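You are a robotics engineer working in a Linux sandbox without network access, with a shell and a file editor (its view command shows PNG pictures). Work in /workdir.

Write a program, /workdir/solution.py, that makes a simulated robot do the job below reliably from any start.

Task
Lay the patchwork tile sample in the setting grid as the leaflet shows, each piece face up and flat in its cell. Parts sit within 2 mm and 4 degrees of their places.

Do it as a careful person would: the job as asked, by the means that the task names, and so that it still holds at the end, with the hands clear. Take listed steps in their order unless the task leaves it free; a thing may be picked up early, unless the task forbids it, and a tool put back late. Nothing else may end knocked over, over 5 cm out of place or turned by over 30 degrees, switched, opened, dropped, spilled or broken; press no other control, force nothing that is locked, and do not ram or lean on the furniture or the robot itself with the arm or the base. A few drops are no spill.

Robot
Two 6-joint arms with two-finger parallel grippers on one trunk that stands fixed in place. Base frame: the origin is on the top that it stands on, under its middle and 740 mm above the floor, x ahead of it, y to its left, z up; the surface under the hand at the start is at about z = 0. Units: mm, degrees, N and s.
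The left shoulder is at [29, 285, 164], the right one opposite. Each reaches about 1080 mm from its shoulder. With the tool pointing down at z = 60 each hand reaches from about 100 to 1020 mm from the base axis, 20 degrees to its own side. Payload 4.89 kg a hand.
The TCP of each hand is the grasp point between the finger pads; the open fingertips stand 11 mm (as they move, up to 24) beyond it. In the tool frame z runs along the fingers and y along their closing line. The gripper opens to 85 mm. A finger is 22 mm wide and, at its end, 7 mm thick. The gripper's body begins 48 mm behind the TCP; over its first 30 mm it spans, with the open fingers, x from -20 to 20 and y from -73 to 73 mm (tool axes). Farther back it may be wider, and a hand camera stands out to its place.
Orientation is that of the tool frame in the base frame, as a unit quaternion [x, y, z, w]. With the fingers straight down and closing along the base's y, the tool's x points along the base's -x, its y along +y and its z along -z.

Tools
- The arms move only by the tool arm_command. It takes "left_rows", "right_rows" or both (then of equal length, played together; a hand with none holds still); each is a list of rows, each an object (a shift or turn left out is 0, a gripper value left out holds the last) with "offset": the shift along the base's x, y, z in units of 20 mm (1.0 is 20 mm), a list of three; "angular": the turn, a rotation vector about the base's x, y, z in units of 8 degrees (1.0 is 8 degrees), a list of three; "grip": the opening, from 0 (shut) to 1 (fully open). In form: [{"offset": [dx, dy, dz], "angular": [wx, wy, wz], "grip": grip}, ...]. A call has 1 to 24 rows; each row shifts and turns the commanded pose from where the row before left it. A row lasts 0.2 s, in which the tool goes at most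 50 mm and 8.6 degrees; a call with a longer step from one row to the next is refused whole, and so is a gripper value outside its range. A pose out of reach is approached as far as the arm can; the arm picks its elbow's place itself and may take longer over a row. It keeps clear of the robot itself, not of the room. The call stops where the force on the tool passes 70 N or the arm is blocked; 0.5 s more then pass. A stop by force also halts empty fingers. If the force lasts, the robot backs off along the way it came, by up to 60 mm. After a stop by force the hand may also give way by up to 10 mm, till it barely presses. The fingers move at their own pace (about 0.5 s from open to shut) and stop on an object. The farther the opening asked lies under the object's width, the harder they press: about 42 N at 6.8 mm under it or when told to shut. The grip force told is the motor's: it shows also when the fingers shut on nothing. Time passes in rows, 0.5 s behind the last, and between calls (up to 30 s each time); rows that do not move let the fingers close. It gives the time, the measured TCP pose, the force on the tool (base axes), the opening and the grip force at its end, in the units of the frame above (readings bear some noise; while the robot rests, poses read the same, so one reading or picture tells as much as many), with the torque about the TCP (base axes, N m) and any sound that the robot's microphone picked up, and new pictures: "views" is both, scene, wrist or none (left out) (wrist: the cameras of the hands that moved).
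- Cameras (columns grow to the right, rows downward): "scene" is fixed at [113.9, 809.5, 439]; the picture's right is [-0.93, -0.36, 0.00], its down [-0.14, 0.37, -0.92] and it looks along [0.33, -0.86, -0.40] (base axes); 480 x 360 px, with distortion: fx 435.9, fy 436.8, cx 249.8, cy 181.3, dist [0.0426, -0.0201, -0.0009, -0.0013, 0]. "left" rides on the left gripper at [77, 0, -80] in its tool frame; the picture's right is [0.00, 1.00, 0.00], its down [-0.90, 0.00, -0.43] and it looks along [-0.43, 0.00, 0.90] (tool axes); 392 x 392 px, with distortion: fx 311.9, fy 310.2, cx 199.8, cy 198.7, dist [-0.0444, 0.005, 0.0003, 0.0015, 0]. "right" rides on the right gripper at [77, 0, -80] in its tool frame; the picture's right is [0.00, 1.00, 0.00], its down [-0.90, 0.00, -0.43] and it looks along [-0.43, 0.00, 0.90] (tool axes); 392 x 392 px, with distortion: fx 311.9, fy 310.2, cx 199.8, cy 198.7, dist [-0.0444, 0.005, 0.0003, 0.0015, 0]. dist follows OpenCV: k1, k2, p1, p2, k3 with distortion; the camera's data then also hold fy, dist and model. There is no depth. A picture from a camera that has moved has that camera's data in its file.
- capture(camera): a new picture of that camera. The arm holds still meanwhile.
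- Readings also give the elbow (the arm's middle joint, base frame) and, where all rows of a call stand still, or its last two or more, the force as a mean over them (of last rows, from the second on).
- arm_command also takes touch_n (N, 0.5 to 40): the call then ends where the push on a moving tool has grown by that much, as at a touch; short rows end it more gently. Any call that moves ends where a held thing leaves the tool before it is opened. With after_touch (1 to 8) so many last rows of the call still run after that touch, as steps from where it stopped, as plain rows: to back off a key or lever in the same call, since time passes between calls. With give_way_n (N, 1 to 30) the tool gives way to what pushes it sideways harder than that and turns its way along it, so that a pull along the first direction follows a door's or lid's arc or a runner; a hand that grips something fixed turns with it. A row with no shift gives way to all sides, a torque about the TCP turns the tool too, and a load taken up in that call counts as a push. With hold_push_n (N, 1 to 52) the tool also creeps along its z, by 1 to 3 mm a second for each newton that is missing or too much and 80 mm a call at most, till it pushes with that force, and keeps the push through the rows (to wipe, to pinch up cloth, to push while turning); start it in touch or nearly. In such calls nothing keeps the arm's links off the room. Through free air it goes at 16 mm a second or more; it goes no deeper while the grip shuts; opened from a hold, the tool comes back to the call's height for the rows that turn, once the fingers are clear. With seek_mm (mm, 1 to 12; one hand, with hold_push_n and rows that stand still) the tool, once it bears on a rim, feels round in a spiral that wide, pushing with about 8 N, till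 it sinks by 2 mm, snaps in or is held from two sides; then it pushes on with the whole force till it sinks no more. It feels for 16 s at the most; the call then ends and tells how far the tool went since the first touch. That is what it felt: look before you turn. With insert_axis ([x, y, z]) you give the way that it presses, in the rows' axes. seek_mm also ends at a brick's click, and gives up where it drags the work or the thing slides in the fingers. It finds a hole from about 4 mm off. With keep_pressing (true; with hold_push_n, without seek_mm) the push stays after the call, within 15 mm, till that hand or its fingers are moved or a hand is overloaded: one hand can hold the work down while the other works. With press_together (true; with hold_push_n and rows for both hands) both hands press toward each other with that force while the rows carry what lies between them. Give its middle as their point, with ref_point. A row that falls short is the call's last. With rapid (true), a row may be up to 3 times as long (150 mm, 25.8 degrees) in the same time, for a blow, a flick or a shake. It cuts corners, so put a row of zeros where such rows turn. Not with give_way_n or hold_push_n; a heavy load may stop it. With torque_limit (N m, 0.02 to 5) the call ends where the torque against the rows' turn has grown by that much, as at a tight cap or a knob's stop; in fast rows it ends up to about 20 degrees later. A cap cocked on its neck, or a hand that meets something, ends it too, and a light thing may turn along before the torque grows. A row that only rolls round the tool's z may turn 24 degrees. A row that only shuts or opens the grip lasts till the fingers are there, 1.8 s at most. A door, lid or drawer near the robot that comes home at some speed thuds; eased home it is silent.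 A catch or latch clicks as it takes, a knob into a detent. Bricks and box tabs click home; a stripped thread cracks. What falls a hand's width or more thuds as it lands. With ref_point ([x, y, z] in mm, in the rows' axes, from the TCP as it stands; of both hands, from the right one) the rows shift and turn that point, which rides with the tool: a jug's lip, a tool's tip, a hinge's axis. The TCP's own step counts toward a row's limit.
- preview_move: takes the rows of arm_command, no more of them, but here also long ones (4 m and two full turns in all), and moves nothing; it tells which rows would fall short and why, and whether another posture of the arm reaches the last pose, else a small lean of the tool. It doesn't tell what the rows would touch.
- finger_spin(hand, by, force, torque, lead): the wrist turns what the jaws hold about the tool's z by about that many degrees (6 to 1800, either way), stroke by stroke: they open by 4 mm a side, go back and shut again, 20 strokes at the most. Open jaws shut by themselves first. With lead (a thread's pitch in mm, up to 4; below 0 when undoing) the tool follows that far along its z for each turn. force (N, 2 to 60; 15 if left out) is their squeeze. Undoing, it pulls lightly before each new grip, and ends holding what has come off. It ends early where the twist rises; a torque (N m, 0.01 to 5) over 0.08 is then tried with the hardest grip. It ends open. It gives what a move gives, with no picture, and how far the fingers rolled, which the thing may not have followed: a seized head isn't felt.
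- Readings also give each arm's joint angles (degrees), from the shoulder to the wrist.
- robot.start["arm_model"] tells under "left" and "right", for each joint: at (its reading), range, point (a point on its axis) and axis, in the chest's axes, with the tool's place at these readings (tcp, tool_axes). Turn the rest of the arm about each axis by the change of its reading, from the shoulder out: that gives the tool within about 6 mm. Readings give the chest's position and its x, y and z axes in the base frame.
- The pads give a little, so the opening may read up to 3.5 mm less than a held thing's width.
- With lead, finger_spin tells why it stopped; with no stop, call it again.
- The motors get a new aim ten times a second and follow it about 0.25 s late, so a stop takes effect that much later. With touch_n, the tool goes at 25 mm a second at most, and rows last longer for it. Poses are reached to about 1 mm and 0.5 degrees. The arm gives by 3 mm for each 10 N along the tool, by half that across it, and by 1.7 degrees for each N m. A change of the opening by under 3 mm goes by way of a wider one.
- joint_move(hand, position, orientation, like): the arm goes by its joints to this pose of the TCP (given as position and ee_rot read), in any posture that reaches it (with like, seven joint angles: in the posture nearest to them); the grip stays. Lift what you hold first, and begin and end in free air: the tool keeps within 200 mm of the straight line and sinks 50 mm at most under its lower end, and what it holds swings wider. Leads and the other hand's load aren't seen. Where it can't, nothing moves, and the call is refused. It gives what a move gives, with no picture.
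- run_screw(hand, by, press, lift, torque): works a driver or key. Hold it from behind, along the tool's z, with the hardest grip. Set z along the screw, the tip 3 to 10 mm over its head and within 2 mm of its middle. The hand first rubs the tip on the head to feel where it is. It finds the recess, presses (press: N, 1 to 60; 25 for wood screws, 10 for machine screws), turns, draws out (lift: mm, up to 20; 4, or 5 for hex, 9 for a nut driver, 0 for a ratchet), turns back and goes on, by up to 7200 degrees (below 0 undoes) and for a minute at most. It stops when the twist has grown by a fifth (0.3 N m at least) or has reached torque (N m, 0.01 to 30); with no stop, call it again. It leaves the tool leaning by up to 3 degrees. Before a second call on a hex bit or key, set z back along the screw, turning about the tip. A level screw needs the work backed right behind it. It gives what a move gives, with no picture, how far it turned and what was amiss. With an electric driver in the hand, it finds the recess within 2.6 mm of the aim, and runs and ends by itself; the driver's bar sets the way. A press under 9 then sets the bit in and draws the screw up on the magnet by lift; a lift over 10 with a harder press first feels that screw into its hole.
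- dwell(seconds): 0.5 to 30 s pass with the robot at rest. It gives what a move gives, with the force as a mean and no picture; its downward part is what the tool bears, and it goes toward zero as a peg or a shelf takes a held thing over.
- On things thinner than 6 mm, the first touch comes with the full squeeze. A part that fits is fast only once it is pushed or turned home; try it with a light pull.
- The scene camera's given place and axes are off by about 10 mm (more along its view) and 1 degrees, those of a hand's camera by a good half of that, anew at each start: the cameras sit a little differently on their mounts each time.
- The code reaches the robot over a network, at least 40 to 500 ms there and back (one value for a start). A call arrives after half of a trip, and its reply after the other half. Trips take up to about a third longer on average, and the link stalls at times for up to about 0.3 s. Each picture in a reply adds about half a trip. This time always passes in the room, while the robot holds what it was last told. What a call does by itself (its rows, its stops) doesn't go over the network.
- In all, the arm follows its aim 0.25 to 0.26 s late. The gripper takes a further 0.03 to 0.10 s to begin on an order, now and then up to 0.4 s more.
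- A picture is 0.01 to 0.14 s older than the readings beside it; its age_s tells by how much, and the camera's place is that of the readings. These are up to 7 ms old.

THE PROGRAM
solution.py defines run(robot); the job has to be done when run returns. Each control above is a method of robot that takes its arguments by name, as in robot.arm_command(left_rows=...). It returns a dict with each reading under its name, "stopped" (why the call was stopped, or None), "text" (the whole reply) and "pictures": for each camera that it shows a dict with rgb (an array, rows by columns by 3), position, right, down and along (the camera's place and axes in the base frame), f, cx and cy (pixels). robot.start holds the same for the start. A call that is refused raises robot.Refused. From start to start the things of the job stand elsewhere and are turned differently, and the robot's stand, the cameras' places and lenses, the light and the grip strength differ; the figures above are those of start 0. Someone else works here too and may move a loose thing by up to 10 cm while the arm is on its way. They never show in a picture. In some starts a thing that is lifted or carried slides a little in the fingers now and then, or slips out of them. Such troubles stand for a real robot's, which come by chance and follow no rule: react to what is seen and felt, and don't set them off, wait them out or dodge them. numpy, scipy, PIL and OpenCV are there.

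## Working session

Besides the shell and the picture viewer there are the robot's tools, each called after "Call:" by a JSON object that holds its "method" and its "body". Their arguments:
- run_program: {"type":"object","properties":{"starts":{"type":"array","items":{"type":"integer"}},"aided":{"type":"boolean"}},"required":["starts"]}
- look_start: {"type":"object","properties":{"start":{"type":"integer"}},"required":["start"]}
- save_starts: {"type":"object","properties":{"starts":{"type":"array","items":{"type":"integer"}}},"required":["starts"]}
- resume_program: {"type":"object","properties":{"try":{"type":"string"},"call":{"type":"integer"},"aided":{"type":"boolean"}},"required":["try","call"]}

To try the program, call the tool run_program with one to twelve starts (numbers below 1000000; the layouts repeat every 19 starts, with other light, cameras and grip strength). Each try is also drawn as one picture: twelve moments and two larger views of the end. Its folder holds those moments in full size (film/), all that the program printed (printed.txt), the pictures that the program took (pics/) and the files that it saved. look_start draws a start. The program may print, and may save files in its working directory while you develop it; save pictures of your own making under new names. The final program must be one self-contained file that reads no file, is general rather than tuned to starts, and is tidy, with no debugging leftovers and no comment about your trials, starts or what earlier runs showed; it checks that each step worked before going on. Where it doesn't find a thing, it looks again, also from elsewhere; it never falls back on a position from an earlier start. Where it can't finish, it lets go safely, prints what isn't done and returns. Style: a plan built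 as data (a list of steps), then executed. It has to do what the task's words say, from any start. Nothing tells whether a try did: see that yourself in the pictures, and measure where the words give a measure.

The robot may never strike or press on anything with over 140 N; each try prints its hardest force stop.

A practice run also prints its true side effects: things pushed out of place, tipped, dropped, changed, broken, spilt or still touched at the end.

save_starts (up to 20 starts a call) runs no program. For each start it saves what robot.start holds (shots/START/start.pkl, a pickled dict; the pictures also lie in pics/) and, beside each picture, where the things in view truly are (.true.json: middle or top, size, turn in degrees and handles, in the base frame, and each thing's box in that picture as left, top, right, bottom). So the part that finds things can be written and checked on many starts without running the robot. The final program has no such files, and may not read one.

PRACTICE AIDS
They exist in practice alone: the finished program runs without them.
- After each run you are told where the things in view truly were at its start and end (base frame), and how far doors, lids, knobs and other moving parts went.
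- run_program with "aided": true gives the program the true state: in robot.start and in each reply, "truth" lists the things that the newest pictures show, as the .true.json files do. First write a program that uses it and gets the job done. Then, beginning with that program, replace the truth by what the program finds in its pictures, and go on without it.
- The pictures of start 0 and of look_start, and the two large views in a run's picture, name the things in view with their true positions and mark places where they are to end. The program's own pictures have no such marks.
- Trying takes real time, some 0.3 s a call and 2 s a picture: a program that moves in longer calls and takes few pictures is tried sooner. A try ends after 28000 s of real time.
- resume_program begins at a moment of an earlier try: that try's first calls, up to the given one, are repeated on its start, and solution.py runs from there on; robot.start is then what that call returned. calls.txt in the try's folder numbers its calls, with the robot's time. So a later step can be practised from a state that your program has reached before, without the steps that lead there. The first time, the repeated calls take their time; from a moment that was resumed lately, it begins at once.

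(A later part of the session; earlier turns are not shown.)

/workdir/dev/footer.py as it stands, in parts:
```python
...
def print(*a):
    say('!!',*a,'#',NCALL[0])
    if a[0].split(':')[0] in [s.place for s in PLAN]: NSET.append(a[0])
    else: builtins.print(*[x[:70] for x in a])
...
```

Call:
{"method": "run_program", "body": {"starts": [17,13,7,5,3,8,14,16], "aided": true}}

```text
start 17: the program ran to its end; ended at 1172 s after 676 calls; force stops 0; side effects: none; picture: runs/023_start17/film.png
truly, at the start (base frame, mm): star tile middle [288.0, 287.0, 13.0], turned -9.0 degrees; diamond tile middle [247.0, 193.0, 13.0], turned 28.0 degrees; scroll tile middle [575.0, 451.0, 7.0], turned 15.0 degrees; wheel tile middle [122.0, -55.0, 7.0], turned -92.0 degrees; flower tile middle [202.0, 369.0, 13.0], turned 74.0 degrees; wheel tile middle [403.0, 279.0, 13.0], turned 177.0 degrees; star tile middle [300.0, 367.0, 13.0], turned -88.0 degrees; border strip middle [332.0, -199.0, 13.0], turned -90.0 degrees; corner piece middle [198.0, -422.0, 11.0], turned -100.0 degrees; border strip middle [332.0, -257.0, 13.0], turned -90.0 degrees; corner piece middle [121.0, 11.0, 7.0], turned -18.0 degrees; border strip middle [287.0, -317.0, 13.0], turned 92.0 degrees; corner piece middle [245.0, -432.0, 7.0], turned -27.0 degrees; border strip middle [391.0, -441.0, 7.0], turned -89.0 degrees; corner piece middle [128.0, -290.0, 7.0], turned -10.0 degrees; tile leaflet middle [563.0, -7.0, 133.0], turned -91.0 degrees
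truly, at the end (base frame, mm): star tile middle [354.0, 49.0, 25.0], turned 0.0 degrees; flower tile middle [354.0, -5.0, 25.0], turned 180.0 degrees; diamond tile middle [300.0, 49.0, 25.0], turned 90.0 degrees; diamond tile middle [354.0, -59.0, 25.0], turned 90.0 degrees; scroll tile middle [300.0, -5.0, 25.0], turned 0.0 degrees; wheel tile middle [300.0, -59.0, 25.0], turned 180.0 degrees; flower tile middle [246.0, 49.0, 25.0], turned 90.0 degrees; wheel tile middle [246.0, -5.0, 25.0], turned 90.0 degrees; star tile middle [246.0, -59.0, 25.0], turned -179.0 degrees; border strip middle [332.0, -199.0, 13.0], turned -90.0 degrees; border strip middle [332.0, -257.0, 13.0], turned -90.0 degrees; border strip middle [287.0, -317.0, 13.0], turned 92.0 degrees; border strip middle [391.0, -441.0, 7.0], turned -89.0 degrees; corner piece middle [128.0, -290.0, 7.0], turned -10.0 degrees; fingertip towel middle [404.0, 529.0, 18.0]; blue pyjama top middle [274.0, -550.0, 29.0]
Stopped: the left arm stopped short (None).
Not done: strip, far border; strip, left border; strip, right border; 
VERDICT 8 bad ['far border', 'left border'] worst [0.1 0.  1. ]
6 setbacks

start 13: the program ran to its end; ended at 3084 s after 1457 calls; force stops 1, the hardest at 70 N; side effects: none; picture: runs/023_start13/film.png
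truly, at the start (base frame, mm): star tile middle [79.0, 190.0, 7.0], turned 114.0 degrees; flower tile middle [359.0, 183.0, 13.0], turned 0.0 degrees; diamond tile middle [144.0, 3.0, 7.0], turned -94.0 degrees; diamond tile middle [165.0, -100.0, 7.0], turned 79.0 degrees; scroll tile middle [291.0, 45.0, 13.0], turned 129.0 degrees; wheel tile middle [163.0, 127.0, 7.0], turned -137.0 degrees; flower tile middle [441.0, 56.0, 13.0], turned 10.0 degrees; wheel tile middle [426.0, 232.0, 13.0], turned -10.0 degrees; star tile middle [574.0, 130.0, 7.0], turned 41.0 degrees; border strip middle [392.0, -348.0, 13.0], turned -93.0 degrees; border strip middle [390.0, -405.0, 13.0], turned -93.0 degrees; corner piece middle [184.0, -291.0, 7.0], turned 87.0 degrees; border strip middle [387.0, -462.0, 13.0], turned -93.0 degrees; corner piece middle [231.0, -568.0, 7.0], turned 80.0 degrees; border strip middle [384.0, -519.0, 13.0], turned -93.0 degrees; blue pyjama top middle [324.0, -700.0, 29.0]
truly, at the end (base frame, mm): 
All pieces are laid.
12 setbacks

start 7: the program ran to its end; ended at 2198 s after 1071 calls; force stops 0; side effects: none; picture: runs/023_start7/film.png
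truly, at the start (base frame, mm): star tile middle [114.0, 122.0, 7.0], turned -17.0 degrees; flower tile middle [364.0, 65.0, 13.0], turned 99.0 degrees; diamond tile middle [445.0, 43.0, 13.0], turned 105.0 degrees; diamond tile middle [285.0, 38.0, 13.0], turned 177.0 degrees; scroll tile middle [432.0, 217.0, 13.0], turned -90.0 degrees; wheel tile middle [514.0, 189.0, 7.0], turned -86.0 degrees; flower tile middle [283.0, 115.0, 13.0], turned 153.0 degrees; wheel tile middle [432.0, 135.0, 13.0], turned -90.0 degrees; star tile middle [350.0, 217.0, 13.0], turned -88.0 degrees; border strip middle [382.0, -349.0, 13.0], turned -90.0 degrees; corner piece middle [169.0, -170.0, 7.0], turned 85.0 degrees; border strip middle [382.0, -406.0, 13.0], turned -90.0 degrees; corner piece middle [198.0, -390.0, 7.0], turned -89.0 degrees; border strip middle [382.0, -463.0, 13.0], turned -90.0 degrees; border strip middle [382.0, -520.0, 13.0], turned -90.0 degrees; tile leaflet middle [637.0, -115.0, 133.0], turned -86.0 degrees
truly, at the end (base frame, mm): star tile middle [404.0, -101.0, 25.0], turned 0.0 degrees; flower tile middle [404.0, -155.0, 25.0], turned 0.0 degrees; diamond tile middle [350.0, -101.0, 25.0], turned 90.0 degrees; diamond tile middle [404.0, -209.0, 25.0], turned 90.0 degrees; scroll tile middle [350.0, -154.0, 25.0], turned 180.0 degrees; wheel tile middle [296.0, -155.0, 25.0], turned 180.0 degrees; flower tile middle [296.0, -101.0, 25.0], turned 90.0 degrees; wheel tile middle [350.0, -209.0, 25.0], turned -180.0 degrees; star tile middle [297.0, -209.0, 25.0], turned -180.0 degrees; border strip middle [446.0, -155.0, 25.0], turned 0.0 degrees; corner piece middle [446.0, -60.0, 25.0], turned 90.0 degrees; border strip middle [350.0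, -60.0, 25.0], turned -90.0 degrees; corner piece middle [446.0, -250.0, 25.0], turned -90.0 degrees; border strip middle [350.0, -250.0, 25.0], turned -90.0 degrees; corner piece middle [255.0, -60.0, 25.0], turned -90.0 degrees; border strip middle [255.0, -155.0, 25.0], turned 0.0 degrees
All pieces are laid.
VERDICT 0 bad [] worst [1. 0. 0.]
10 setbacks

start 5: the program ran to its end; ended at 1687 s after 800 calls; force stops 0; side effects: none; picture: runs/023_start5/film.png
truly, at the start (base frame, mm): star tile middle [259.0, 242.0, 13.0], turned -52.0 degrees; flower tile middle [432.0, 253.0, 13.0], turned -90.0 degrees; diamond tile middle [269.0, 352.0, 13.0], turned -164.0 degrees; diamond tile middle [157.0, 323.0, 7.0], turned 86.0 degrees; scroll tile middle [633.0, 449.0, 7.0], turned 152.0 degrees; wheel tile middle [146.0, 239.0, 7.0], turned 176.0 degrees; flower tile middle [555.0, 338.0, 7.0], turned -64.0 degrees; wheel tile middle [361.0, 288.0, 13.0], turned 61.0 degrees; star tile middle [447.0, 414.0, 13.0], turned 161.0 degrees; border strip middle [390.0, -143.0, 13.0], turned -93.0 degrees; corner piece middle [430.0, -189.0, 13.0], turned 127.0 degrees; border strip middle [178.0, -206.0, 7.0], turned 16.0 degrees; corner piece middle [292.0, -189.0, 13.0], turned -74.0 degrees; border strip middle [385.0, -257.0, 13.0], turned -93.0 degrees; corner piece middle [337.0, -192.0, 13.0], turned 20.0 degrees; border strip middle [382.0, -314.0, 13.0], turned -93.0 degrees
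truly, at the end (base frame, mm): star tile middle [393.0, 100.0, 25.0], turned 0.0 degrees; flower tile middle [393.0, 46.0, 25.0], turned -90.0 degrees; diamond tile middle [340.0, 99.0, 25.0], turned -180.0 degrees; diamond tile middle [393.0, -8.0, 25.0], turned 90.0 degrees; scroll tile middle [340.0, 45.0, 25.0], turned -90.0 degrees; wheel tile middle [340.0, -9.0, 25.0], turned -180.0 degrees; flower tile middle [286.0, 99.0, 25.0], turned -90.0 degrees; wheel tile middle [286.0, 45.0, 25.0], turned 90.0 degrees; star tile middle [286.0, -9.0, 25.0], turned 0.0 degrees; border strip middle [434.0, 46.0, 25.0], turned 0.0 degrees; corner piece middle [430.0, -189.0, 13.0], turned 127.0 degrees; border strip middle [339.0, 141.0, 25.0], turned -90.0 degrees; corner piece middle [292.0, -189.0, 13.0], turned -74.0 degrees; border strip middle [341.0, -50.0, 25.0], turned -90.0 degrees; corner piece middle [337.0, -192.0, 13.0], turned 20.0 degrees; border strip middle [382.0, -314.0, 13.0], turned -93.0 degrees
Stopped: the right arm stopped short (None).
Not done: strip, near border; corner, far left corner; corner, far rig
VERDICT 17 bad ['far row, left', 'far row, middle'] worst [0. 0. 0.]
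6 setbacks

start 3: the program ran to its end; ended at 2544 s after 1358 calls; force stops 0; side effects: none; picture: runs/023_start3/film.png
truly, at the start (base frame, mm): flower tile middle [348.0, 139.0, 13.0], turned -105.0 degrees; diamond tile middle [268.0, 317.0, 13.0], turned -88.0 degrees; diamond tile middle [352.0, 230.0, 13.0], turned -118.0 degrees; scroll tile middle [280.0, 242.0, 13.0], turned 92.0 degrees; wheel tile middle [268.0, 153.0, 13.0], turned -88.0 degrees; flower tile middle [174.0, 87.0, 7.0], turned -49.0 degrees; wheel tile middle [589.0, 237.0, 7.0], turned -122.0 degrees; star tile middle [374.0, 339.0, 15.0], turned -97.0 degrees; border strip middle [378.0, -249.0, 13.0], turned -87.0 degrees; corner piece middle [251.0, -387.0, 13.0], turned 116.0 degrees; border strip middle [381.0, -306.0, 13.0], turned -87.0 degrees; corner piece middle [266.0, -244.0, 13.0], turned -133.0 degrees; border strip middle [384.0, -363.0, 13.0], turned -87.0 degrees; border strip middle [387.0, -420.0, 13.0], turned -87.0 degrees; corner piece middle [250.0, -444.0, 13.0], turned -30.0 degrees; tile leaflet middle [625.0, -45.0, 133.0], turned -91.0 degrees
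truly, at the end (base frame, mm): 
All pieces are laid.
12 setbacks

start 8: the program ran to its end; ended at 1929 s after 1046 calls; force stops 1, the hardest at 70 N; side effects: none; picture: runs/023_start8/film.png
truly, at the start (base frame, mm): star tile middle [346.0, 207.0, 13.0], turned -89.0 degrees; flower tile middle [575.0, 216.0, 7.0], turned -2.0 degrees; diamond tile middle [433.0, 240.0, 13.0], turned -58.0 degrees; diamond tile middle [437.0, 155.0, 13.0], turned -101.0 degrees; scroll tile middle [372.0, 329.0, 13.0], turned -67.0 degrees; wheel tile middle [145.0, 169.0, 7.0], turned 143.0 degrees; flower tile middle [256.0, 292.0, 13.0], turned -2.0 degrees; wheel tile middle [261.0, 142.0, 13.0], turned -165.0 degrees; star tile middle [149.0, 256.0, 7.0], turned -60.0 degrees; border strip middle [382.0, -249.0, 13.0], turned -90.0 degrees; corner piece middle [170.0, -214.0, 7.0], turned -100.0 degrees; border strip middle [382.0, -306.0, 13.0], turned -90.0 degrees; corner piece middle [268.0, -290.0, 13.0], turned -47.0 degrees; border strip middle [382.0, -363.0, 13.0], turned -90.0 degrees; corner piece middle [184.0, -81.0, 7.0], turned 163.0 degrees; border strip middle [382.0, -420.0, 13.0], turned -90.0 degrees
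truly, at the end (base frame, mm): star tile middle [404.0, 0.0, 25.0], turned -90.0 degrees; flower tile middle [404.0, -55.0, 25.0], turned 0.0 degrees; diamond tile middle [350.0, -1.0, 25.0], turned -90.0 degrees; diamond tile middle [404.0, -108.0, 25.0], turned -90.0 degrees; scroll tile middle [350.0, -55.0, 25.0], turned -90.0 degrees; wheel tile middle [296.0, -54.0, 25.0], turned 90.0 degrees; flower tile middle [296.0, -1.0, 25.0], turned 0.0 degrees; wheel tile middle [350.0, -109.0, 25.0], turned 179.0 degrees; star tile middle [296.0, -109.0, 25.0], turned -91.0 degrees; border strip middle [446.0, -55.0, 25.0], turned 0.0 degrees; corner piece middle [446.0, -150.0, 25.0], turned -180.0 degrees; border strip middle [350.0, 40.0, 25.0], turned -90.0 degrees; corner piece middle [255.0, 40.0, 25.0], turned 0.0 degrees; border strip middle [350.0, -150.0, 25.0], turned -90.0 degrees; corner piece middle [445.0, 40.0, 25.0], turned 90.0 degrees; border strip middle [255.0, -55.0, 25.0], turned 0.0 degrees
All pieces are laid.
VERDICT 1 bad ['near right corner'] worst [1.1 0.  1. ]
8 setbacks

start 14: the program ran to its end; ended at 2809 s after 1308 calls; force stops 1, the hardest at 70 N; side effects: none; picture: runs/023_start14/film.png
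truly, at the start (base frame, mm): star tile middle [408.0, 331.0, 13.0], turned -156.0 degrees; flower tile middle [432.0, 253.0, 13.0], turned -90.0 degrees; diamond tile middle [163.0, 280.0, 7.0], turned 90.0 degrees; diamond tile middle [350.0, 253.0, 13.0], turned -92.0 degrees; scroll tile middle [432.0, 417.0, 13.0], turned -90.0 degrees; wheel tile middle [268.0, 253.0, 13.0], turned -88.0 degrees; flower tile middle [263.0, 354.0, 13.0], turned -86.0 degrees; wheel tile middle [570.0, 369.0, 7.0], turned 53.0 degrees; star tile middle [350.0, 417.0, 13.0], turned -88.0 degrees; border strip middle [382.0, -149.0, 13.0], turned -90.0 degrees; corner piece middle [132.0, -120.0, 7.0], turned 117.0 degrees; border strip middle [382.0, -206.0, 13.0], turned -90.0 degrees; corner piece middle [183.0, 51.0, 7.0], turned 144.0 degrees; border strip middle [382.0, -263.0, 13.0], turned -90.0 degrees; corner piece middle [157.0, -266.0, 7.0], turned 8.0 degrees; border strip middle [382.0, -320.0, 13.0], turned -90.0 degrees
truly, at the end (base frame, mm): star tile middle [404.0, 99.0, 25.0], turned -180.0 degrees; flower tile middle [404.0, 45.0, 25.0], turned -91.0 degrees; diamond tile middle [350.0, 99.0, 25.0], turned 90.0 degrees; diamond tile middle [404.0, -9.0, 25.0], turned -90.0 degrees; scroll tile middle [350.0, 45.0, 25.0], turned -1.0 degrees; wheel tile middle [350.0, -9.0, 25.0], turned -90.0 degrees; border strip middle [445.0, 45.0, 25.0], turned 0.0 degrees; corner piece middle [445.0, -50.0, 25.0], turned 90.0 degrees; border strip middle [350.0, 140.0, 25.0], turned 90.0 degrees; corner piece middle [445.0, 140.0, 25.0], turned 180.0 degrees; border strip middle [350.0, -50.0, 25.0], turned -90.0 degrees; fingertip towel middle [454.0, 579.0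, 19.0]; blue pyjama top middle [324.0, -500.0, 29.0]; tile board middle [350.0, 335.0, 5.0], turned -90.0 degrees; border board middle [350.0, -235.0, 5.0], turned -90.0 degrees
All pieces are laid.
VERDICT 1 bad ['near left corner'] worst [1.2 0.  1. ]
15 setbacks

start 16: the program did not end by itself; ended at 191 s after 115 calls; force stops 0; side effects: none; picture: runs/023_start16/film.png
truly, at the start (base frame, mm): star tile middle [364.0, 213.0, 13.0], turned -179.0 degrees; flower tile middle [359.0, 124.0, 13.0], turned -3.0 degrees; diamond tile middle [147.0, 10.0, 7.0], turned 176.0 degrees; diamond tile middle [136.0, 255.0, 7.0], turned -96.0 degrees; scroll tile middle [638.0, 158.0, 7.0], turned -158.0 degrees; wheel tile middle [279.0, 73.0, 13.0], turned -101.0 degrees; flower tile middle [156.0, 152.0, 7.0], turned 78.0 degrees; wheel tile middle [434.0, 98.0, 13.0], turned -7.0 degrees; star tile middle [353.0, 41.0, 13.0], turned 171.0 degrees; border strip middle [382.0, -349.0, 13.0], turned -90.0 degrees; border strip middle [382.0, -406.0, 13.0], turned -90.0 degrees; border strip middle [382.0, -463.0, 13.0], turned -90.0 degrees; corner piece middle [256.0, -430.0, 13.0], turned -170.0 degrees; border strip middle [382.0, -520.0, 13.0], turned -90.0 degrees; corner piece middle [484.0, -601.0, 7.0], turned 132.0 degrees; blue pyjama top middle [324.0, -700.0, 29.0]
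truly, at the end (base frame, mm): star tile middle [364.0, 213.0, 13.0], turned -179.0 degrees; flower tile middle [359.0, 124.0, 13.0], turned -3.0 degrees; diamond tile middle [147.0, 10.0, 7.0], turned 176.0 degrees; diamond tile middle [136.0, 255.0, 7.0], turned -96.0 degrees; scroll tile middle [638.0, 158.0, 7.0], turned -158.0 degrees; wheel tile middle [279.0, 73.0, 13.0], turned -101.0 degrees; flower tile middle [156.0, 152.0, 7.0], turned 78.0 degrees; wheel tile middle [434.0, 98.0, 13.0], turned -7.0 degrees; star tile middle [363.0, 15.0, 15.0], turned 154.0 degrees; border strip middle [382.0, -349.0, 13.0], turned -90.0 degrees; border strip middle [382.0, -406.0, 13.0], turned -90.0 degrees; corner piece middle [263.0, -361.0, 13.0], turned 29.0 degrees; border strip middle [382.0, -463.0, 13.0], turned -90.0 degrees; corner piece middle [256.0, -430.0, 13.0], turned -170.0 degrees; border strip middle [382.0, -520.0, 13.0], turned -90.0 degrees; corner piece middle [484.0, -601.0, 7.0], turned 132.0 degrees
```

```bash
cd /workdir; echo 16; tail -22 runs/023_start16/trace.txt | cut -c1-200; cat runs/023_start16/printed.txt | tail; for s in 17 5; do echo $s; grep -B12 -A3 "Stopped" runs/023_start$s/trace.txt | cut -c1-220; done; for s in 17 13 7 5 3 8 14; do echo $s $(grep -h "grid pic\|PUSHED" runs/023_start$s/trace.txt | sed 's/ grid pic//' | tr '\n' ' '); done
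```

```text
16
17
 touch star 0.0
 grip star left [294.1 276.   29.1  -3.2   0.    0. ] turn 0 shift 0 open 63 sq True room 115 cost 0.1 legs 1 # 638
    confirm pic 120 [293.7 275.9  21.   -3.1   0.    0. ] 1.75 err [-0.3 -0.1  1.  -0.1]
    confirm pic 121 [293.7 275.9  21.3  -3.1   0.    0. ] 1.72 err [-0.3 -0.1  1.3 -0.1]
 took [294.3 275.9  20.   -3.    0.    0. ] 1.72 w 50.1 err [ 0.3 -0.1  0.   0. ]
    put_in pic 122 [246.2 -59.5  55.5 -89.6  -0.9  -0.1] 1.68 inhand [-1.1  0.   9.2] err [ 0.2 -0.6  0.5  0.4]
    seat pic 123 [245.7 -59.5  31.9   0.4   0.    0. ] 1.74 err [-0.3 -0.5 -0.1 -0.6]
 top 31.9
LAID near row, right t 2127 # 658
 top 23.2
  stir [183.   12.7  47.   89.8  -0.1  -0.2] [178.5  12.7  46.8  89.8  -0.   -0.8]
  astray left [178.5  12.7  86.8  89.8  -0.   -0.8] [174.   15.1  79.   89.8  -0.1   0.2] None
!! Stopped: the left arm stopped short (None). # 666
!! Not done: strip, far border; strip, left border; strip, right border; strip, near border; corner, far left corner; corner, far right corner; corner, near left corner; corner, near right corner # 668
VERDICT [('far border', array([204.,  12.,   0.])), ('left border', array([290.8,  12. ,   0. ])), ('right border', array([104.1,  12. ,   0. ])), ('near border', array([231.9,  12. ,   0. ])), ('far left corner', array(
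5
 grip strip right [ 384.  -258.4   30.2   -2.7    0.     0. ] turn -180 shift 0 open 37 sq True room 17 cost 0.1 legs 2 # 760
    confirm pic 152 [ 384.1 -257.3   19.5  177.3    0.     0. ] 1.64 err [-0.9 -0.3 -0.5  0.3]
    confirm pic 153 [ 384.1 -257.1   19.9  177.3    0.     0. ] 1.55 err [-0.9 -0.1 -0.1  0.3]
 took [ 384.1 -257.1   20.   177.3    0.     0. ] 1.55 w 24.0 err [-0.9 -0.1  0.   0.3]
    put_in pic 154 [366.1 -50.4  55.9  -0.   -0.1  -0. ] 1.4 inhand [-0.1  0.1 10.8] err [ 0.1  0.6  0.9 -0. ]
    seat pic 155 [350.3 -50.3  33.3   0.1   0.    0. ] 1.61 err [-0.7 -0.3  1.3  0.1]
 top 32.1
LAID right border t 3062 # 783
 top 26.3
  astray right [445.3  44.9  50.1 -90.4  -0.1   0.2] [456.5  45.3  50.4 -90.3   0.2   1.9] None
  stir [466.8  41.7  50.1 -90.4  -0.1   0.2] [456.5  45.3  50.4 -90.3   0.2   1.9]
  astray right [456.5  45.3  90.4 -90.3   0.2   1.9] [444.8  45.9  78.6 -90.2  -0.2   0. ] None
!! Stopped: the right arm stopped short (None). # 790
!! Not done: strip, near border; corner, far left corner; corner, far right corner; corner, near left corner; corner, near right corner # 792
VERDICT [('far row, left', array([11.,  0.,  0.])), ('far row, middle', array([11.,  0.,  0.])), ('far row, right', array([11.,  0.,  0.])), ('middle row, left', array([9.9, 0. , 0. ])), ('centre', array([10.,  0.,  0.])
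17 30 [-0.24, 0.5, -0.02] 0.96 41 [0.15, 0.22, -0.05] 0.85 64 [-0.26, 0.14, 0.02] 0.96 75 [-0.3, -0.05, 0.03] 0.93 83 [-0.02, 0.49, 0.03] 0.95 90 [0.3, 0.37, 0.01] 0.95 97 [-0.21, -0.01, 0.04] 0.94 108 [0.12, 0.22, 0.03] 0.95 115 [0.07, 0.21, 0.02] 0.94
13 30 [-0.03, 0.03, -0.01] 0.94 47 [0.18, -0.08, -0.04] 0.94 54 [-0.01, 0.01, -0.03] 0.93 77 [0.25, 0.24, 0.0] 0.94 85 [0.16, -0.07, -0.04] 0.95 PUSHED grid [20.6 -2.5] flag False 100 [0.09, -0.21, -0.01] 0.88 108 [0.11, 0.01, -0.01] 0.92 115 [-0.05, -0.19, -0.02] 0.89 126 [-0.01, 0.03, -0.01] 0.87 144 [0.27, -0.07, -0.06] 0.91 148 [-0.0, -0.18, 0.0] 0.92 166 [0.02, -0.04, 0.08] 0.94 177 [0.18, 2.65, 0.26] 0.75 196 [0.21, 2.34, 0.36] 0.76 200 [0.23, 2.05, 0.44] 0.76 204 [0.14, 0.23, 0.0] 0.79 208 [0.02, 0.22, 0.05] 0.82 214 [0.4, 0.19, 0.01] 0.77 230 [-0.17, 0.27, 0.05] 0.82 237 [-0.06, 0.24, 0.01] 0.74 245 [0.29, -0.28, -0.01] 0.81 252 [0.05, 0.16, 0.01] 0.77 259 [0.28, 0.0, 0.08] 0.75 270 [0.05, -0.26, 0.12] 0.73 275 [-0.04, -0.4, 0.11] 0.72
7 31 [-0.33, -0.13, 0.03] 0.94 PUSHED grid [22.2 1.7] flag True 60 [0.06, 0.05, 0.03] 0.94 87 [0.32, 0.04, -0.01] 0.77 95 [0.2, -0.24, 0.03] 0.81 98 [0.04, -0.11, 0.0] 0.83 106 [-0.06, -0.21, 0.06] 0.58 113 [0.46, 0.09, -0.07] 0.57 121 [-0.1, -0.11, 0.05] 0.78 129 [0.09, 0.29, 0.15] 0.77 136 [-0.11, -0.22, 0.09] 0.74 143 [0.14, 0.24, 0.07] 0.74 151 [0.03, 0.26, 0.1] 0.77 155 [0.31, 0.02, 0.03] 0.77 161 [0.31, 0.06, 0.01] 0.75 168 [0.27, -0.39, -0.03] 0.75 175 [0.12, 0.16, 0.09] 0.78 178 [0.07, -0.08, -0.01] 0.77 189 [0.08, -0.34, 0.06] 0.75 194 [0.18, -0.2, 0.17] 0.73
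5 34 [-0.01, 0.16, 0.03] 0.96 45 [-0.01, 0.12, 0.01] 0.95 56 [0.02, -0.17, 0.02] 0.91 67 [0.02, 0.23, 0.03] 0.95 84 [-0.02, 0.08, 0.05] 0.95 92 [0.01, -0.06, 0.01] 0.93 96 [-0.01, -0.21, 0.01] 0.95 99 [0.28, -0.29, 0.02] 0.88 110 [-0.05, 0.0, 0.02] 0.85 118 [0.03, -0.07, 0.0] 0.84 143 [-0.05, -0.21, 0.05] 0.91
3 30 [-0.23, -0.19, 0.04] 0.94 33 [-0.47, 0.27, 0.0] 0.9 48 [-0.52, 0.14, 0.01] 0.94 PUSHED grid [10.4 -1.6] flag True 57 [-0.16, -0.23, -0.04] 0.94 68 [-0.19, -0.03, 0.03] 0.9 78 [-0.19, 0.11, -0.04] 0.95 88 [0.01, -0.01, -0.0] 0.95 97 [-0.02, -0.17, 0.01] 0.94 101 [-0.16, -0.14, -0.01] 0.95 116 [-0.4, -0.04, 0.01] 0.94 144 [-0.0, 0.03, 0.14] 0.75 152 [-0.08, 0.35, 0.15] 0.77 155 [-0.05, -0.08, 0.08] 0.78 162 [-0.09, -0.02, 0.05] 0.78 169 [0.18, 0.02, 0.06] 0.77 180 [-0.15, 0.06, 0.05] 0.76 187 [-0.14, 0.36, 0.06] 0.76 190 [-0.06, 0.12, 0.13] 0.76 197 [0.15, 0.0, 0.06] 0.73 222 [0.04, 0.24, 0.14] 0.75 232 [0.21, 0.01, 0.05] 0.74 237 [0.12, 0.25, 0.17] 0.73
8 30 [-0.3, -0.05, 0.03] 0.96 46 [0.11, -0.15, -0.02] 0.95 61 [-0.02, -0.14, 0.02] 0.88 69 [0.16, -0.31, 0.02] 0.95 76 [0.25, -0.02, 0.01] 0.88 91 [0.11, 0.14, 0.01] 0.95 PUSHED grid [24.1 4.3] flag False 102 [0.13, -0.32, -0.02] 0.86 125 [0.43, -0.12, 0.01] 0.72 132 [0.09, -0.49, 0.03] 0.73 143 [0.13, -0.19, 0.05] 0.7 171 [0.37, -0.27, 0.07] 0.73 181 [0.33, 0.01, -0.03] 0.72 186 [0.36, -0.34, -0.02] 0.71
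14 30 [-0.24, -0.33, -0.02] 0.94 38 [-0.0, -0.18, -0.01] 0.95 49 [-0.2, 0.21, 0.01] 0.95 60 [-0.32, -0.01, 0.01] 0.95 63 [0.01, -0.11, 0.01] 0.83 74 [-0.32, 0.17, 0.01] 0.96 81 [-0.21, -0.02, 0.01] 0.95 88 [-0.02, -0.07, 0.0] 0.95 96 [-0.28, 0.2, 0.02] 0.94 99 [-0.05, 0.12, -0.02] 0.95 109 [-0.27, 0.23, 0.03] 0.95 113 [-0.1, -0.04, 0.02] 0.95 117 [-0.09, 0.16, -0.02] 0.95 123 [0.19, 0.19, -0.05] 0.89 138 [-0.26, -0.17, -0.01] 0.94 147 [-0.08, 0.1, 0.02] 0.95 151 [-0.22, 0.23, -0.18] 0.95 162 [-0.14, 0.29, 0.05] 0.94 178 [-0.03, -0.01, 0.03] 0.89 PUSHED grid [22.5 1.5] flag False 194 [-0.14, 0.25, 0.1] 0.77 197 [-0.31, 0.29, 0.03] 0.74 210 [0.11, -0.03, -0.06] 0.78 224 [0.1, 0.42, 0.02] 0.74 235 [0.12, 0.87, 0.0] 0.72 240 [0.1, 0.63, 0.06] 0.7tail: cannot open 'runs/023_start16/trace.txt' for reading: No such file or directory
```

```bash
cd /workdir; ls -la runs/023_start16; cat runs/023_start16/printed.txt; tail -22 runs/023_start16/calls.txt | cut -c1-200; ls -la runs/023_start16/pics | tail -4; ls -la --time-style=full-iso runs/023_start*/calls.txt runs/023_start*/solution.py; free -m
```

```text
total 1696
drwxr-xr-x  4 agent agent    4096 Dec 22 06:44 .
drwxr-xr-x 70 agent agent    4096 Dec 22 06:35 ..
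-rw-r--r--  1 agent agent    2474 Jan  1  1970 calls.txt
drwxr-xr-x  2 agent agent    4096 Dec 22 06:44 film
-rw-r--r--  1 agent agent 1617831 Jan  1  1970 film.png
drwxr-xr-x  2 agent agent    4096 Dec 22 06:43 pics
-rw-r--r--  1 agent agent       0 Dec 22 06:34 printed.txt
-rw-r--r--  1 agent agent   94792 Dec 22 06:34 solution.py
94 157.3 s arm_command
95 159.2 s arm_command
96 159.4 s preview_move
97 161.5 s arm_command
98 163.2 s arm_command
99 164.9 s arm_command
100 166.2 s arm_command
101 166.4 s preview_move
102 169.8 s arm_command
103 170.0 s capture
104 173.4 s preview_move
105 176.1 s arm_command
106 176.3 s capture
107 177.6 s preview_move
108 181.3 s arm_command
109 181.5 s capture
110 181.8 s preview_move
111 185.9 s arm_command
112 186.1 s capture
113 186.4 s preview_move
114 190.5 s arm_command
115 190.7 s capture
-rw-r--r-- 1 agent agent    270 Jan  1  1970 134_right.json
-rw-r--r-- 1 agent agent 208182 Jan  1  1970 134_right.png
-rw-r--r-- 1 agent agent    275 Jan  1  1970 137_right.json
-rw-r--r-- 1 agent agent 204008 Jan  1  1970 137_right.png
-rw-r--r-- 1 agent agent 35422 1970-01-01 00:00:00.000000000 +0000 runs/023_start13/calls.txt
-rw-r--r-- 1 agent agent 94792 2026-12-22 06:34:41.688097159 +0000 runs/023_start13/solution.py
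-rw-r--r-- 1 agent agent 31681 1970-01-01 00:00:00.000000000 +0000 runs/023_start14/calls.txt
-rw-r--r-- 1 agent agent 94792 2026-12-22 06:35:03.573449743 +0000 runs/023_start14/solution.py
-rw-r--r-- 1 agent agent  2474 1970-01-01 00:00:00.000000000 +0000 runs/023_start16/calls.txt
-rw-r--r-- 1 agent agent 94792 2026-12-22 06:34:41.158808473 +0000 runs/023_start16/solution.py
-rw-r--r-- 1 agent agent 15809 1970-01-01 00:00:00.000000000 +0000 runs/023_start17/calls.txt
-rw-r--r-- 1 agent agent 94792 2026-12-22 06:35:03.653783660 +0000 runs/023_start17/solution.py
-rw-r--r-- 1 agent agent 32905 1970-01-01 00:00:00.000000000 +0000 runs/023_start3/calls.txt
-rw-r--r-- 1 agent agent 94792 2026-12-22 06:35:01.127099849 +0000 runs/023_start3/solution.py
-rw-r--r-- 1 agent agent 18846 1970-01-01 00:00:00.000000000 +0000 runs/023_start5/calls.txt
-rw-r--r-- 1 agent agent 94792 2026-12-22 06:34:40.797390055 +0000 runs/023_start5/solution.py
-rw-r--r-- 1 agent agent 25582 1970-01-01 00:00:00.000000000 +0000 runs/023_start7/calls.txt
-rw-r--r-- 1 agent agent 94792 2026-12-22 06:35:01.780328623 +0000 runs/023_start7/solution.py
-rw-r--r-- 1 agent agent 24925 1970-01-01 00:00:00.000000000 +0000 runs/023_start8/calls.txt
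-rw-r--r-- 1 agent agent 94792 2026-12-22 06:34:40.707752397 +0000 runs/023_start8/solution.py
               total        used        free      shared  buff/cache   available
Mem:            3984         262        3821          13          49        3722
Swap:              0           0           0
```

```bash
cd /workdir; cat > dev/sum.sh <<'E'
#!/bin/bash
# condensed trace: only steps with trouble
python3 - "$@" <<'P'
import sys,re
for run in sys.argv[1:]:
    print('=====',run); block=[]
    for ln in open(f'/workdir/runs/{run}/trace.txt'):
        ln=re.sub(r' +',' ',ln.rstrip()).replace('[ ','[').replace(' ]',']')
        block.append(ln)
        if ln.startswith(('LAID','VERDICT','INSPECT')):
            n=sum(l.startswith('!!') for l in block); d=sum(l.startswith('DROPPED') for l in block)
            m=sum(l.startswith((' stir',' touch ',' study')) for l in block)
            if n>d or m>3*d+1 or ln.startswith('VERD') or ln.startswith('INSPECT [\''):
                for l in block:
                    if l.startswith((' confirm',' put_in',' top',' grid pic','cal','leaflet',' took')) or l.endswith('[]'): continue
                    l=re.sub(r'(-?\d+)\.\d*',r'\1',l) if l.startswith((' grip',' study',' set',' stir',' touched',' seat',' astray')) else l
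                    print(l[:125])
            block=[]
    for l in block: print(l[:125])
P
E
chmod +x dev/sum.sh; dev/sum.sh 023_start13 023_start7
```

```text
===== 023_start13
 grip star left [573 129 24 -49 0 0] turn -90 shift 0 open 63 sq True room 145 cost 3 legs 2 # 90
!! far row, left: the star piece is not where it was # 94
 changes pic 34 [(607, 129, 14, 129, 0.5)]
 study star False [608 129 14 129 0 0] 0 pic 35 err [-18 -9 0 -1]
 strangers pic 36 [(625, 139, 15, 40, 0, 0, 1.7)]
 study star True [626 139 14 40 -0 -0] 1 pic 40 err [0 0 0 -0]
 touch star -0.3
 grip star left [626 139 23 -49 0 0] turn -90 shift 0 open 63 sq True room 182 cost 4 legs 3 # 156
 seat pic 44 [404 -101 32 0 0 0] 1 err [0 0 0 0]
LAID far row, left t 857 # 176
 grip strip right [391 -348 30 -2 0 0] turn -180 shift 0 open 37 sq True room 18 cost 0 legs 2 # 577
DROPPED strip [407.6 -287.2]
!! far border: the strip piece slipped from the fingers # 589
 strangers pic 116 [(370, -256, 51, 0, 0, 0, 1.5), (413, -302, 18, 6, 0, 0, 1.5), (356, -250, 33, 0, 0, 0, 1.4), (384, -398, 
 study strip True [345 -256 28 0 0 61] 1 pic 119 err [-70 53 10 -8] TILT 19
 touch strip -11.4
 study strip True [415 -302 20 6 2 -15] 1 pic 122 err [0 -0 -1 -1] TILT 19
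 touch strip 2.4
 study strip True [415 -302 20 6 3 -15] 1 pic 125 err [0 0 -1 -1] TILT 19
 grip strip right [355 -309 35 6 0 0] turn 0 shift -60 open 34 sq False room 2 cost 21 legs 1 # 637
 touched [355 -309 35 6 0 0] [355 -308 40 6 -0 -0] stopped in row 5 (right hand): the force on the tool changed by as much as
 astray right [289 142 43 -45 -5 0] [347 -252 80 -0 -0 -0] stopped in row 4 (right hand): the held thing left the tool; the c
!! far border: the strip piece slipped from the fingers # 645
 strangers pic 127 [(338, -254, 47, 0, 0, 0, 1.4), (380, -397, 37, 177, 1, -12, 1.0), (403, -300, 17, -2, 0, 0, 1.0), (375, -
 study strip False [338 -254 47 0 0 0] 1 pic 130 err [-65 44 28 3] TILT 30
 touch strip -22.6
 strangers pic 131 [(364, -256, 51, 0, 0, 0, 1.2), (352, -251, 36, 0, 0, 0, 1.2), (406, -300, 39, 177, 0, 0, 1.0), (405, -300
 study strip True [368 -245 29 0 0 -36] 1 pic 134 err [-35 49 12 3] TILT 30
 touch strip -11.5
 study strip False [352 -251 36 0 0 0] 1 pic 137 err [-51 47 17 3] TILT 30
 touch strip -18.6
 study strip True [403 -308 8 177 -0 -81] 1 pic 140 err [-0 -2 -4 0] TILT 30
 touch strip 2.2
 study strip True [403 -309 9 177 -0 -77] 1 pic 143 err [-0 -3 -3 0] TILT 29
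 touch strip 2.1
 stir [403 -299 45 -2 0 -0] [443 -300 45 -2 0 -0]
 drag strip [40. -1.7 0. 0. 0. 0.]
 study strip True [441 -308 8 177 -0 -84] 1 pic 147 err [-0 -1 -3 0] TILT 27
 grip strip right [501 -303 31 -2 0 0] turn -180 shift -60 open 29 sq False room 15 cost 14 legs 2 # 750
 touched [501 -303 31 -2 0 0] [501 -303 34 -2 0 0] stopped in row 5 (right hand): the force on the tool changed by as much as
 astray right [501 -303 70 -2 0 0] [501 -303 53 -2 0 0] stopped in row 4 (right hand): the held thing left the tool; the comm
!! far border: the strip piece slipped from the fingers # 756
 changes pic 151 [(396, -292, 14, -179, 0.7)]
 study strip True [441 -306 6 -181 -0 -88] 0 pic 154 err [-0 -1 -4 0] TILT 26
 touch strip -4.0
 changes pic 155 [(383, -290, 14, -179, 0.4)]
 study strip False [383 -291 14 -179 0 0] 0 pic 158 err [-58 6 0 3]
 changes pic 159 [(391, -290, 14, -173, 0.6)]
 strangers pic 160 [(441, -296, 14, 176, 0, 0, 1.7), (373, -485, 21, 177, 0, 0, 0.9), (386, -485, 20, 177, 0, 0, 0.8), (393, 
 study strip True [442 -297 14 177 -0 1] 1 pic 163 err [-0 -0 0 0]
 touch strip -0.9
 grip strip right [501 -299 26 -2 0 0] turn -180 shift -60 open 37 sq False room 16 cost 13 legs 2 # 821
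 touched [499 -299 28 -2 0 0] [499 -299 31 -2 -0 0] stopped in row 5 (right hand): the force on the tool changed by as much a
 set down [396 -350 17 179 0 0] tool [-0 0 0] doubt False
 grip strip right [396 -350 28 -0 0 0] turn -180 shift 0 open 37 sq True room 15 cost 0 legs 1 # 840
 seat pic 170 [445 -155 32 90 0 0] 1 err [0 -0 0 -0]
LAID far border t 3626 # 864
 grip strip right [386 -463 31 -2 0 0] turn -180 shift 0 open 37 sq True room 18 cost 0 legs 2 # 888
DROPPED strip [371.5 -307.6]
!! right border: the strip piece slipped from the fingers # 900
 strangers pic 178 [(356, -249, 29, 0, 0, 0, 1.3), (340, -255, 48, 0, 0, 0, 1.2)]
 study strip False [356 -249 29 -0 0 0] 1 pic 181 err [-17 41 10 2] TILT 90
 touch strip -11.1
 study strip True [365 -245 29 0 0 -37] 1 pic 184 err [-8 41 12 2] TILT 90
 touch strip -7.8
 strangers pic 185 [(366, -257, 51, 0, 0, 0, 1.5), (353, -253, 37, 0, -2, 10, 0.9)]
 study strip True [344 -245 29 0 0 -36] 1 pic 188 err [-29 41 12 2] TILT 90
 touch strip -12.0
 changes pic 189 [(371, -291, 14, 178, 0.9)]
 study strip True [373 -300 14 179 -1 -81] 0 pic 192 err [-0 -2 1 1] TILT 90
 touch strip -1.4
 study strip True [373 -284 12 178 0 88] 0 pic 195 err [-0 -0 0 0] TILT 90
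 touch strip -0.7
 stir [372 -292 47 -1 -0 0] [441 -294 47 -1 0 0]
 drag strip [70. -1.9 0. 0. 0. 0.]
 study strip True [399 -300 14 178 -2 -88] 0 pic 199 err [-0 -0 2 0] TILT 90
 grip strip right [364 -292 40 -1 0 0] turn -180 shift 35 open 22 sq False room 41 cost 28 legs 1 # 1006
 touched [364 -292 40 -1 0 0] [364 -292 47 -1 -0 0] stopped in row 4 (right hand): the force on the tool changed by as much a
!! right border: the fingers do not get down beside the strip piece # 1009
 study strip True [400 -300 12 178 -0 -89] 0 pic 203 err [0 -0 0 0] TILT 90
 touch strip -0.8
 stir [400 -293 47 -1 0 0] [440 -293 48 -1 0 0]
 drag strip [40. -0.8 0. 0. 0. 0.]
 study strip True [432 -300 12 178 -0 -89] 0 pic 207 err [-0 -0 0 -0] TILT 90
 grip strip right [493 -294 36 -1 0 0] turn -180 shift -60 open 27 sq False room 6 cost 13 legs 2 # 1043
 set down [170 -152 17 90 0 0] tool [-89 -0 -45] doubt True
 study strip True [178 -152 14 90 -0 -0] 1 pic 211
 grip strip right [178 -152 25 90 0 0] turn 0 shift 0 open 37 sq True room 18 cost 1 legs 1 # 1070
DROPPED strip [260.3 -194.7]
!! right border: the strip piece slipped from the fingers # 1082
 strangers pic 215 [(256, -153, 31, 88, 13, -3, 1.3), (253, -146, 50, 90, 0, 0, 1.3), (253, -171, 52, 89, 0, 0, 0.8)]
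 study strip False [256 -153 31 88 13 -3] 1 pic 218 err [-5 37 -12 -35] TILT 169
 touch strip -13.1
 strangers pic 219 [(320, -245, 33, 0, 0, 0, 1.7), (321, -242, 42, 0, 0, 0, 1.7), (253, -145, 52, 90, 0, 0, 1.3), (254, -154,
 study strip True [354 -245 28 -0 -2 -36] 1 pic 222 err [93 -57 -14 -34] TILT 169
 touch strip -5.2
 changes pic 223 [(233, -207, 32, -144, 0.9)]
 study strip True [260 -192 43 -144 8 5] 0 pic 226 err [-0 -0 -0 1] TILT 169
 touch strip 2.6
 study strip True [260 -192 43 -144 8 5] 0 pic 229 err [-0 0 -0 1] TILT 169
 grip strip right [260 -192 55 35 0 0] turn 180 shift 0 open 38 sq False room 196 cost 11 legs 1 # 1151
 set down [171 -163 17 -104 0 0] tool [75 10 0] doubt False
 grip strip right [171 -163 28 75 0 0] turn 180 shift 0 open 37 sq True room 24 cost 0 legs 1 # 1166
 seat pic 234 [349 -249 32 -0 0 0] 1 err [-0 0 0 -0] TILT 180
LAID right border t 4639 # 1189
!! All pieces are laid. # 1457
===== 023_start7
 grip strip right [380 -521 28 0 0 0] turn 0 shift 0 open 37 sq True room 62 cost 0 legs 2 # 436
DROPPED strip [310.5 -304.7]
!! near border: the strip piece slipped from the fingers # 449
 strangers pic 88 [(316, -318, 38, 32, -15, 21, 1.6), (323, -316, 29, 30, 0, 0, 1.6), (262, -185, 45, 89, 0, 0, 1.4), (260, -
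 study strip True [320 -317 30 30 -6 7] 1 pic 91 err [0 0 0 -1] TILT 11
 touch strip 1.4
 study strip True [320 -317 29 31 -6 10] 1 pic 94 err [0 0 -0 -1] TILT 11
 grip strip right [320 -317 41 31 0 0] turn 0 shift 0 open 39 sq False room 25 cost 12 legs 1 # 481
 set down [153 -89 17 60 0 0] tool [60 4 0] doubt False
 grip strip right [153 -89 28 60 0 0] turn 0 shift 0 open 37 sq True room 42 cost 0 legs 1 # 496
!! near border: the strip piece is not where it was # 500
 strangers pic 100 [(111, -11, 14, 59, 0, 0, 1.7), (246, -129, 47, 89, 0, 0, 1.6)]
 study strip True [110 -12 12 59 -1 -0] 1 pic 103 err [0 -0 -1 -0]
 touch strip 1.4
 grip strip right [110 -12 25 59 0 0] turn 0 shift 0 open 37 sq True room 57 cost 0 legs 1 # 529
DROPPED strip [226.2 -113.3]
!! near border: the strip piece slipped from the fingers # 542
 strangers pic 107 [(226, -113, 37, 83, 0, 0, 1.7), (249, -132, 55, 89, 0, 0, 1.5)]
 study strip True [226 -113 37 83 -0 1] 1 pic 110 err [0 0 0 -0]
 touch strip -0.5
 grip strip right [226 -113 49 83 0 0] turn 0 shift 0 open 37 sq True room 196 cost 1 legs 1 # 565
DROPPED strip [235.9 -121.9]
!! near border: the strip piece slipped from the fingers # 578
 strangers pic 114 [(236, -120, 37, 85, 0, 0, 1.6), (236, -120, 38, 85, 0, 0, 1.6), (259, -153, 29, 85, 0, 0, 1.2)]
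 study strip True [236 -120 37 85 -0 1] 1 pic 117 err [0 0 0 0]
 touch strip -0.7
 grip strip right [236 -120 49 85 0 0] turn 0 shift 0 open 37 sq True room 196 cost 1 legs 1 # 601
 seat pic 122 [255 -152 34 90 0 0] 1 err [0 2 2 0]
LAID near border t 2171 # 626
 grip corner right [267 -430 29 -9 10 0] turn -90 shift 0 open 37 sq True room 122 cost 1 legs 2 # 703
DROPPED corner [268. -313.]
!! near left corner: the corner piece slipped from the fingers # 720
 strangers pic 137 [(266, -311, 16, 81, 0, 0, 1.7), (266, -309, 29, -5, 0, 0, 1.4), (266, -310, 31, 80, 2, 5, 1.4), (304, -22
 study corner True [266 -310 23 81 -1 1] 1 pic 140 err [-0 0 0 -0]
 touch corner 0.2
 grip corner right [267 -311 36 -8 10 0] turn -90 shift 0 open 31 sq True room 5 cost 1 legs 1 # 743
 astray right [274 -311 74 -7 10 0] [274 -312 74 -8 9 0] stopped in row 6 (right hand): the held thing left the tool; the com
!! near left corner: the corner piece slipped from the fingers # 755
 strangers pic 144 [(269, -299, 38, 85, 0, 0, 1.2), (270, -298, 20, 0, 0, 0, 1.2), (270, -300, 33, 0, 0, 0, 1.1), (283, -229,
 study corner True [270 -307 8 0 -3 85] 1 pic 147 err [0 -1 -2 0] TILT 27
 touch corner 1.6
 study corner True [270 -307 9 0 -5 84] 1 pic 150 err [0 -1 -2 0] TILT 26
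 grip corner right [269 -299 32 90 0 0] turn 90 shift 0 open 39 sq False room 8 cost 12 legs 3 # 792
 set down [171 -98 17 -29 0 0] tool [60 60 -0] doubt True
 study corner True [176 -88 11 -28 -0 -89] 1 pic 154 err [0 0 -0 0] TILT 90
 grip corner right [173 -94 35 61 0 0] turn 90 shift 0 open 37 sq False room 22 cost 10 legs 1 # 821
 set down [171 -99 17 -27 0 0] tool [62 59 0] doubt True
 study corner True [172 -98 13 -28 0 2] 1 pic 158 err [0 0 -0 -0] TILT 180
 grip corner right [172 -98 25 61 0 0] turn 90 shift 0 open 37 sq True room 23 cost 0 legs 1 # 847
DROPPED corner [203.5 -83.7]
!! near left corner: the corner piece slipped from the fingers # 864
 strangers pic 162 [(203, -83, 15, 37, 0, 0, 1.4), (201, -85, 30, 37, 0, 0, 1.3), (200, -84, 44, 35, 0, 0, 1.2)]
 study corner True [203 -83 14 38 -1 -1] 1 pic 165 err [-0 0 0 0] TILT 180
 touch corner 0.1
 grip corner right [203 -83 25 8 0 0] turn -30 shift 0 open 46 sq False room 5 cost 15 legs 1 # 887
!! near left corner: the corner piece slipped from the fingers # 894
 strangers pic 169 [(203, -86, 15, 29, 0, 0, 1.7), (203, -86, 29, 28, 0, 0, 1.5), (204, -84, 41, 28, 0, 0, 1.3), (279, -188, 
 study corner True [203 -86 14 30 -1 0] 1 pic 172 err [0 0 0 1] TILT 180
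 touch corner -0.5
 grip corner right [198 -89 26 30 0 0] turn 0 shift -6 open 37 sq False room 3 cost 12 legs 1 # 917
 set down [188 -89 17 29 0 0] tool [29 -0 0] doubt False
 grip corner right [188 -89 28 29 0 0] turn 0 shift 0 open 37 sq True room 13 cost 0 legs 1 # 935
DROPPED corner [213.3 -78.6]
!! near left corner: the corner piece slipped from the fingers # 952
 strangers pic 179 [(183, -104, 15, 71, 0, 0, 1.6), (183, -103, 28, 71, 0, 0, 1.4), (183, -102, 39, 71, 0, 0, 1.2), (279, -19
 study corner True [182 -104 13 70 -0 0] 1 pic 182 err [-0 0 -0 -0]
 touch corner 0.6
 grip corner right [182 -104 25 70 0 0] turn 0 shift 0 open 37 sq True room 13 cost 0 legs 1 # 975
 seat pic 186 [253 -60 34 -0 0 0] 2 err [-1 -0 2 -0]
LAID near left corner t 3479 # 1002
!! All pieces are laid. # 1063
VERDICT [] [1. 0. 0.]
```

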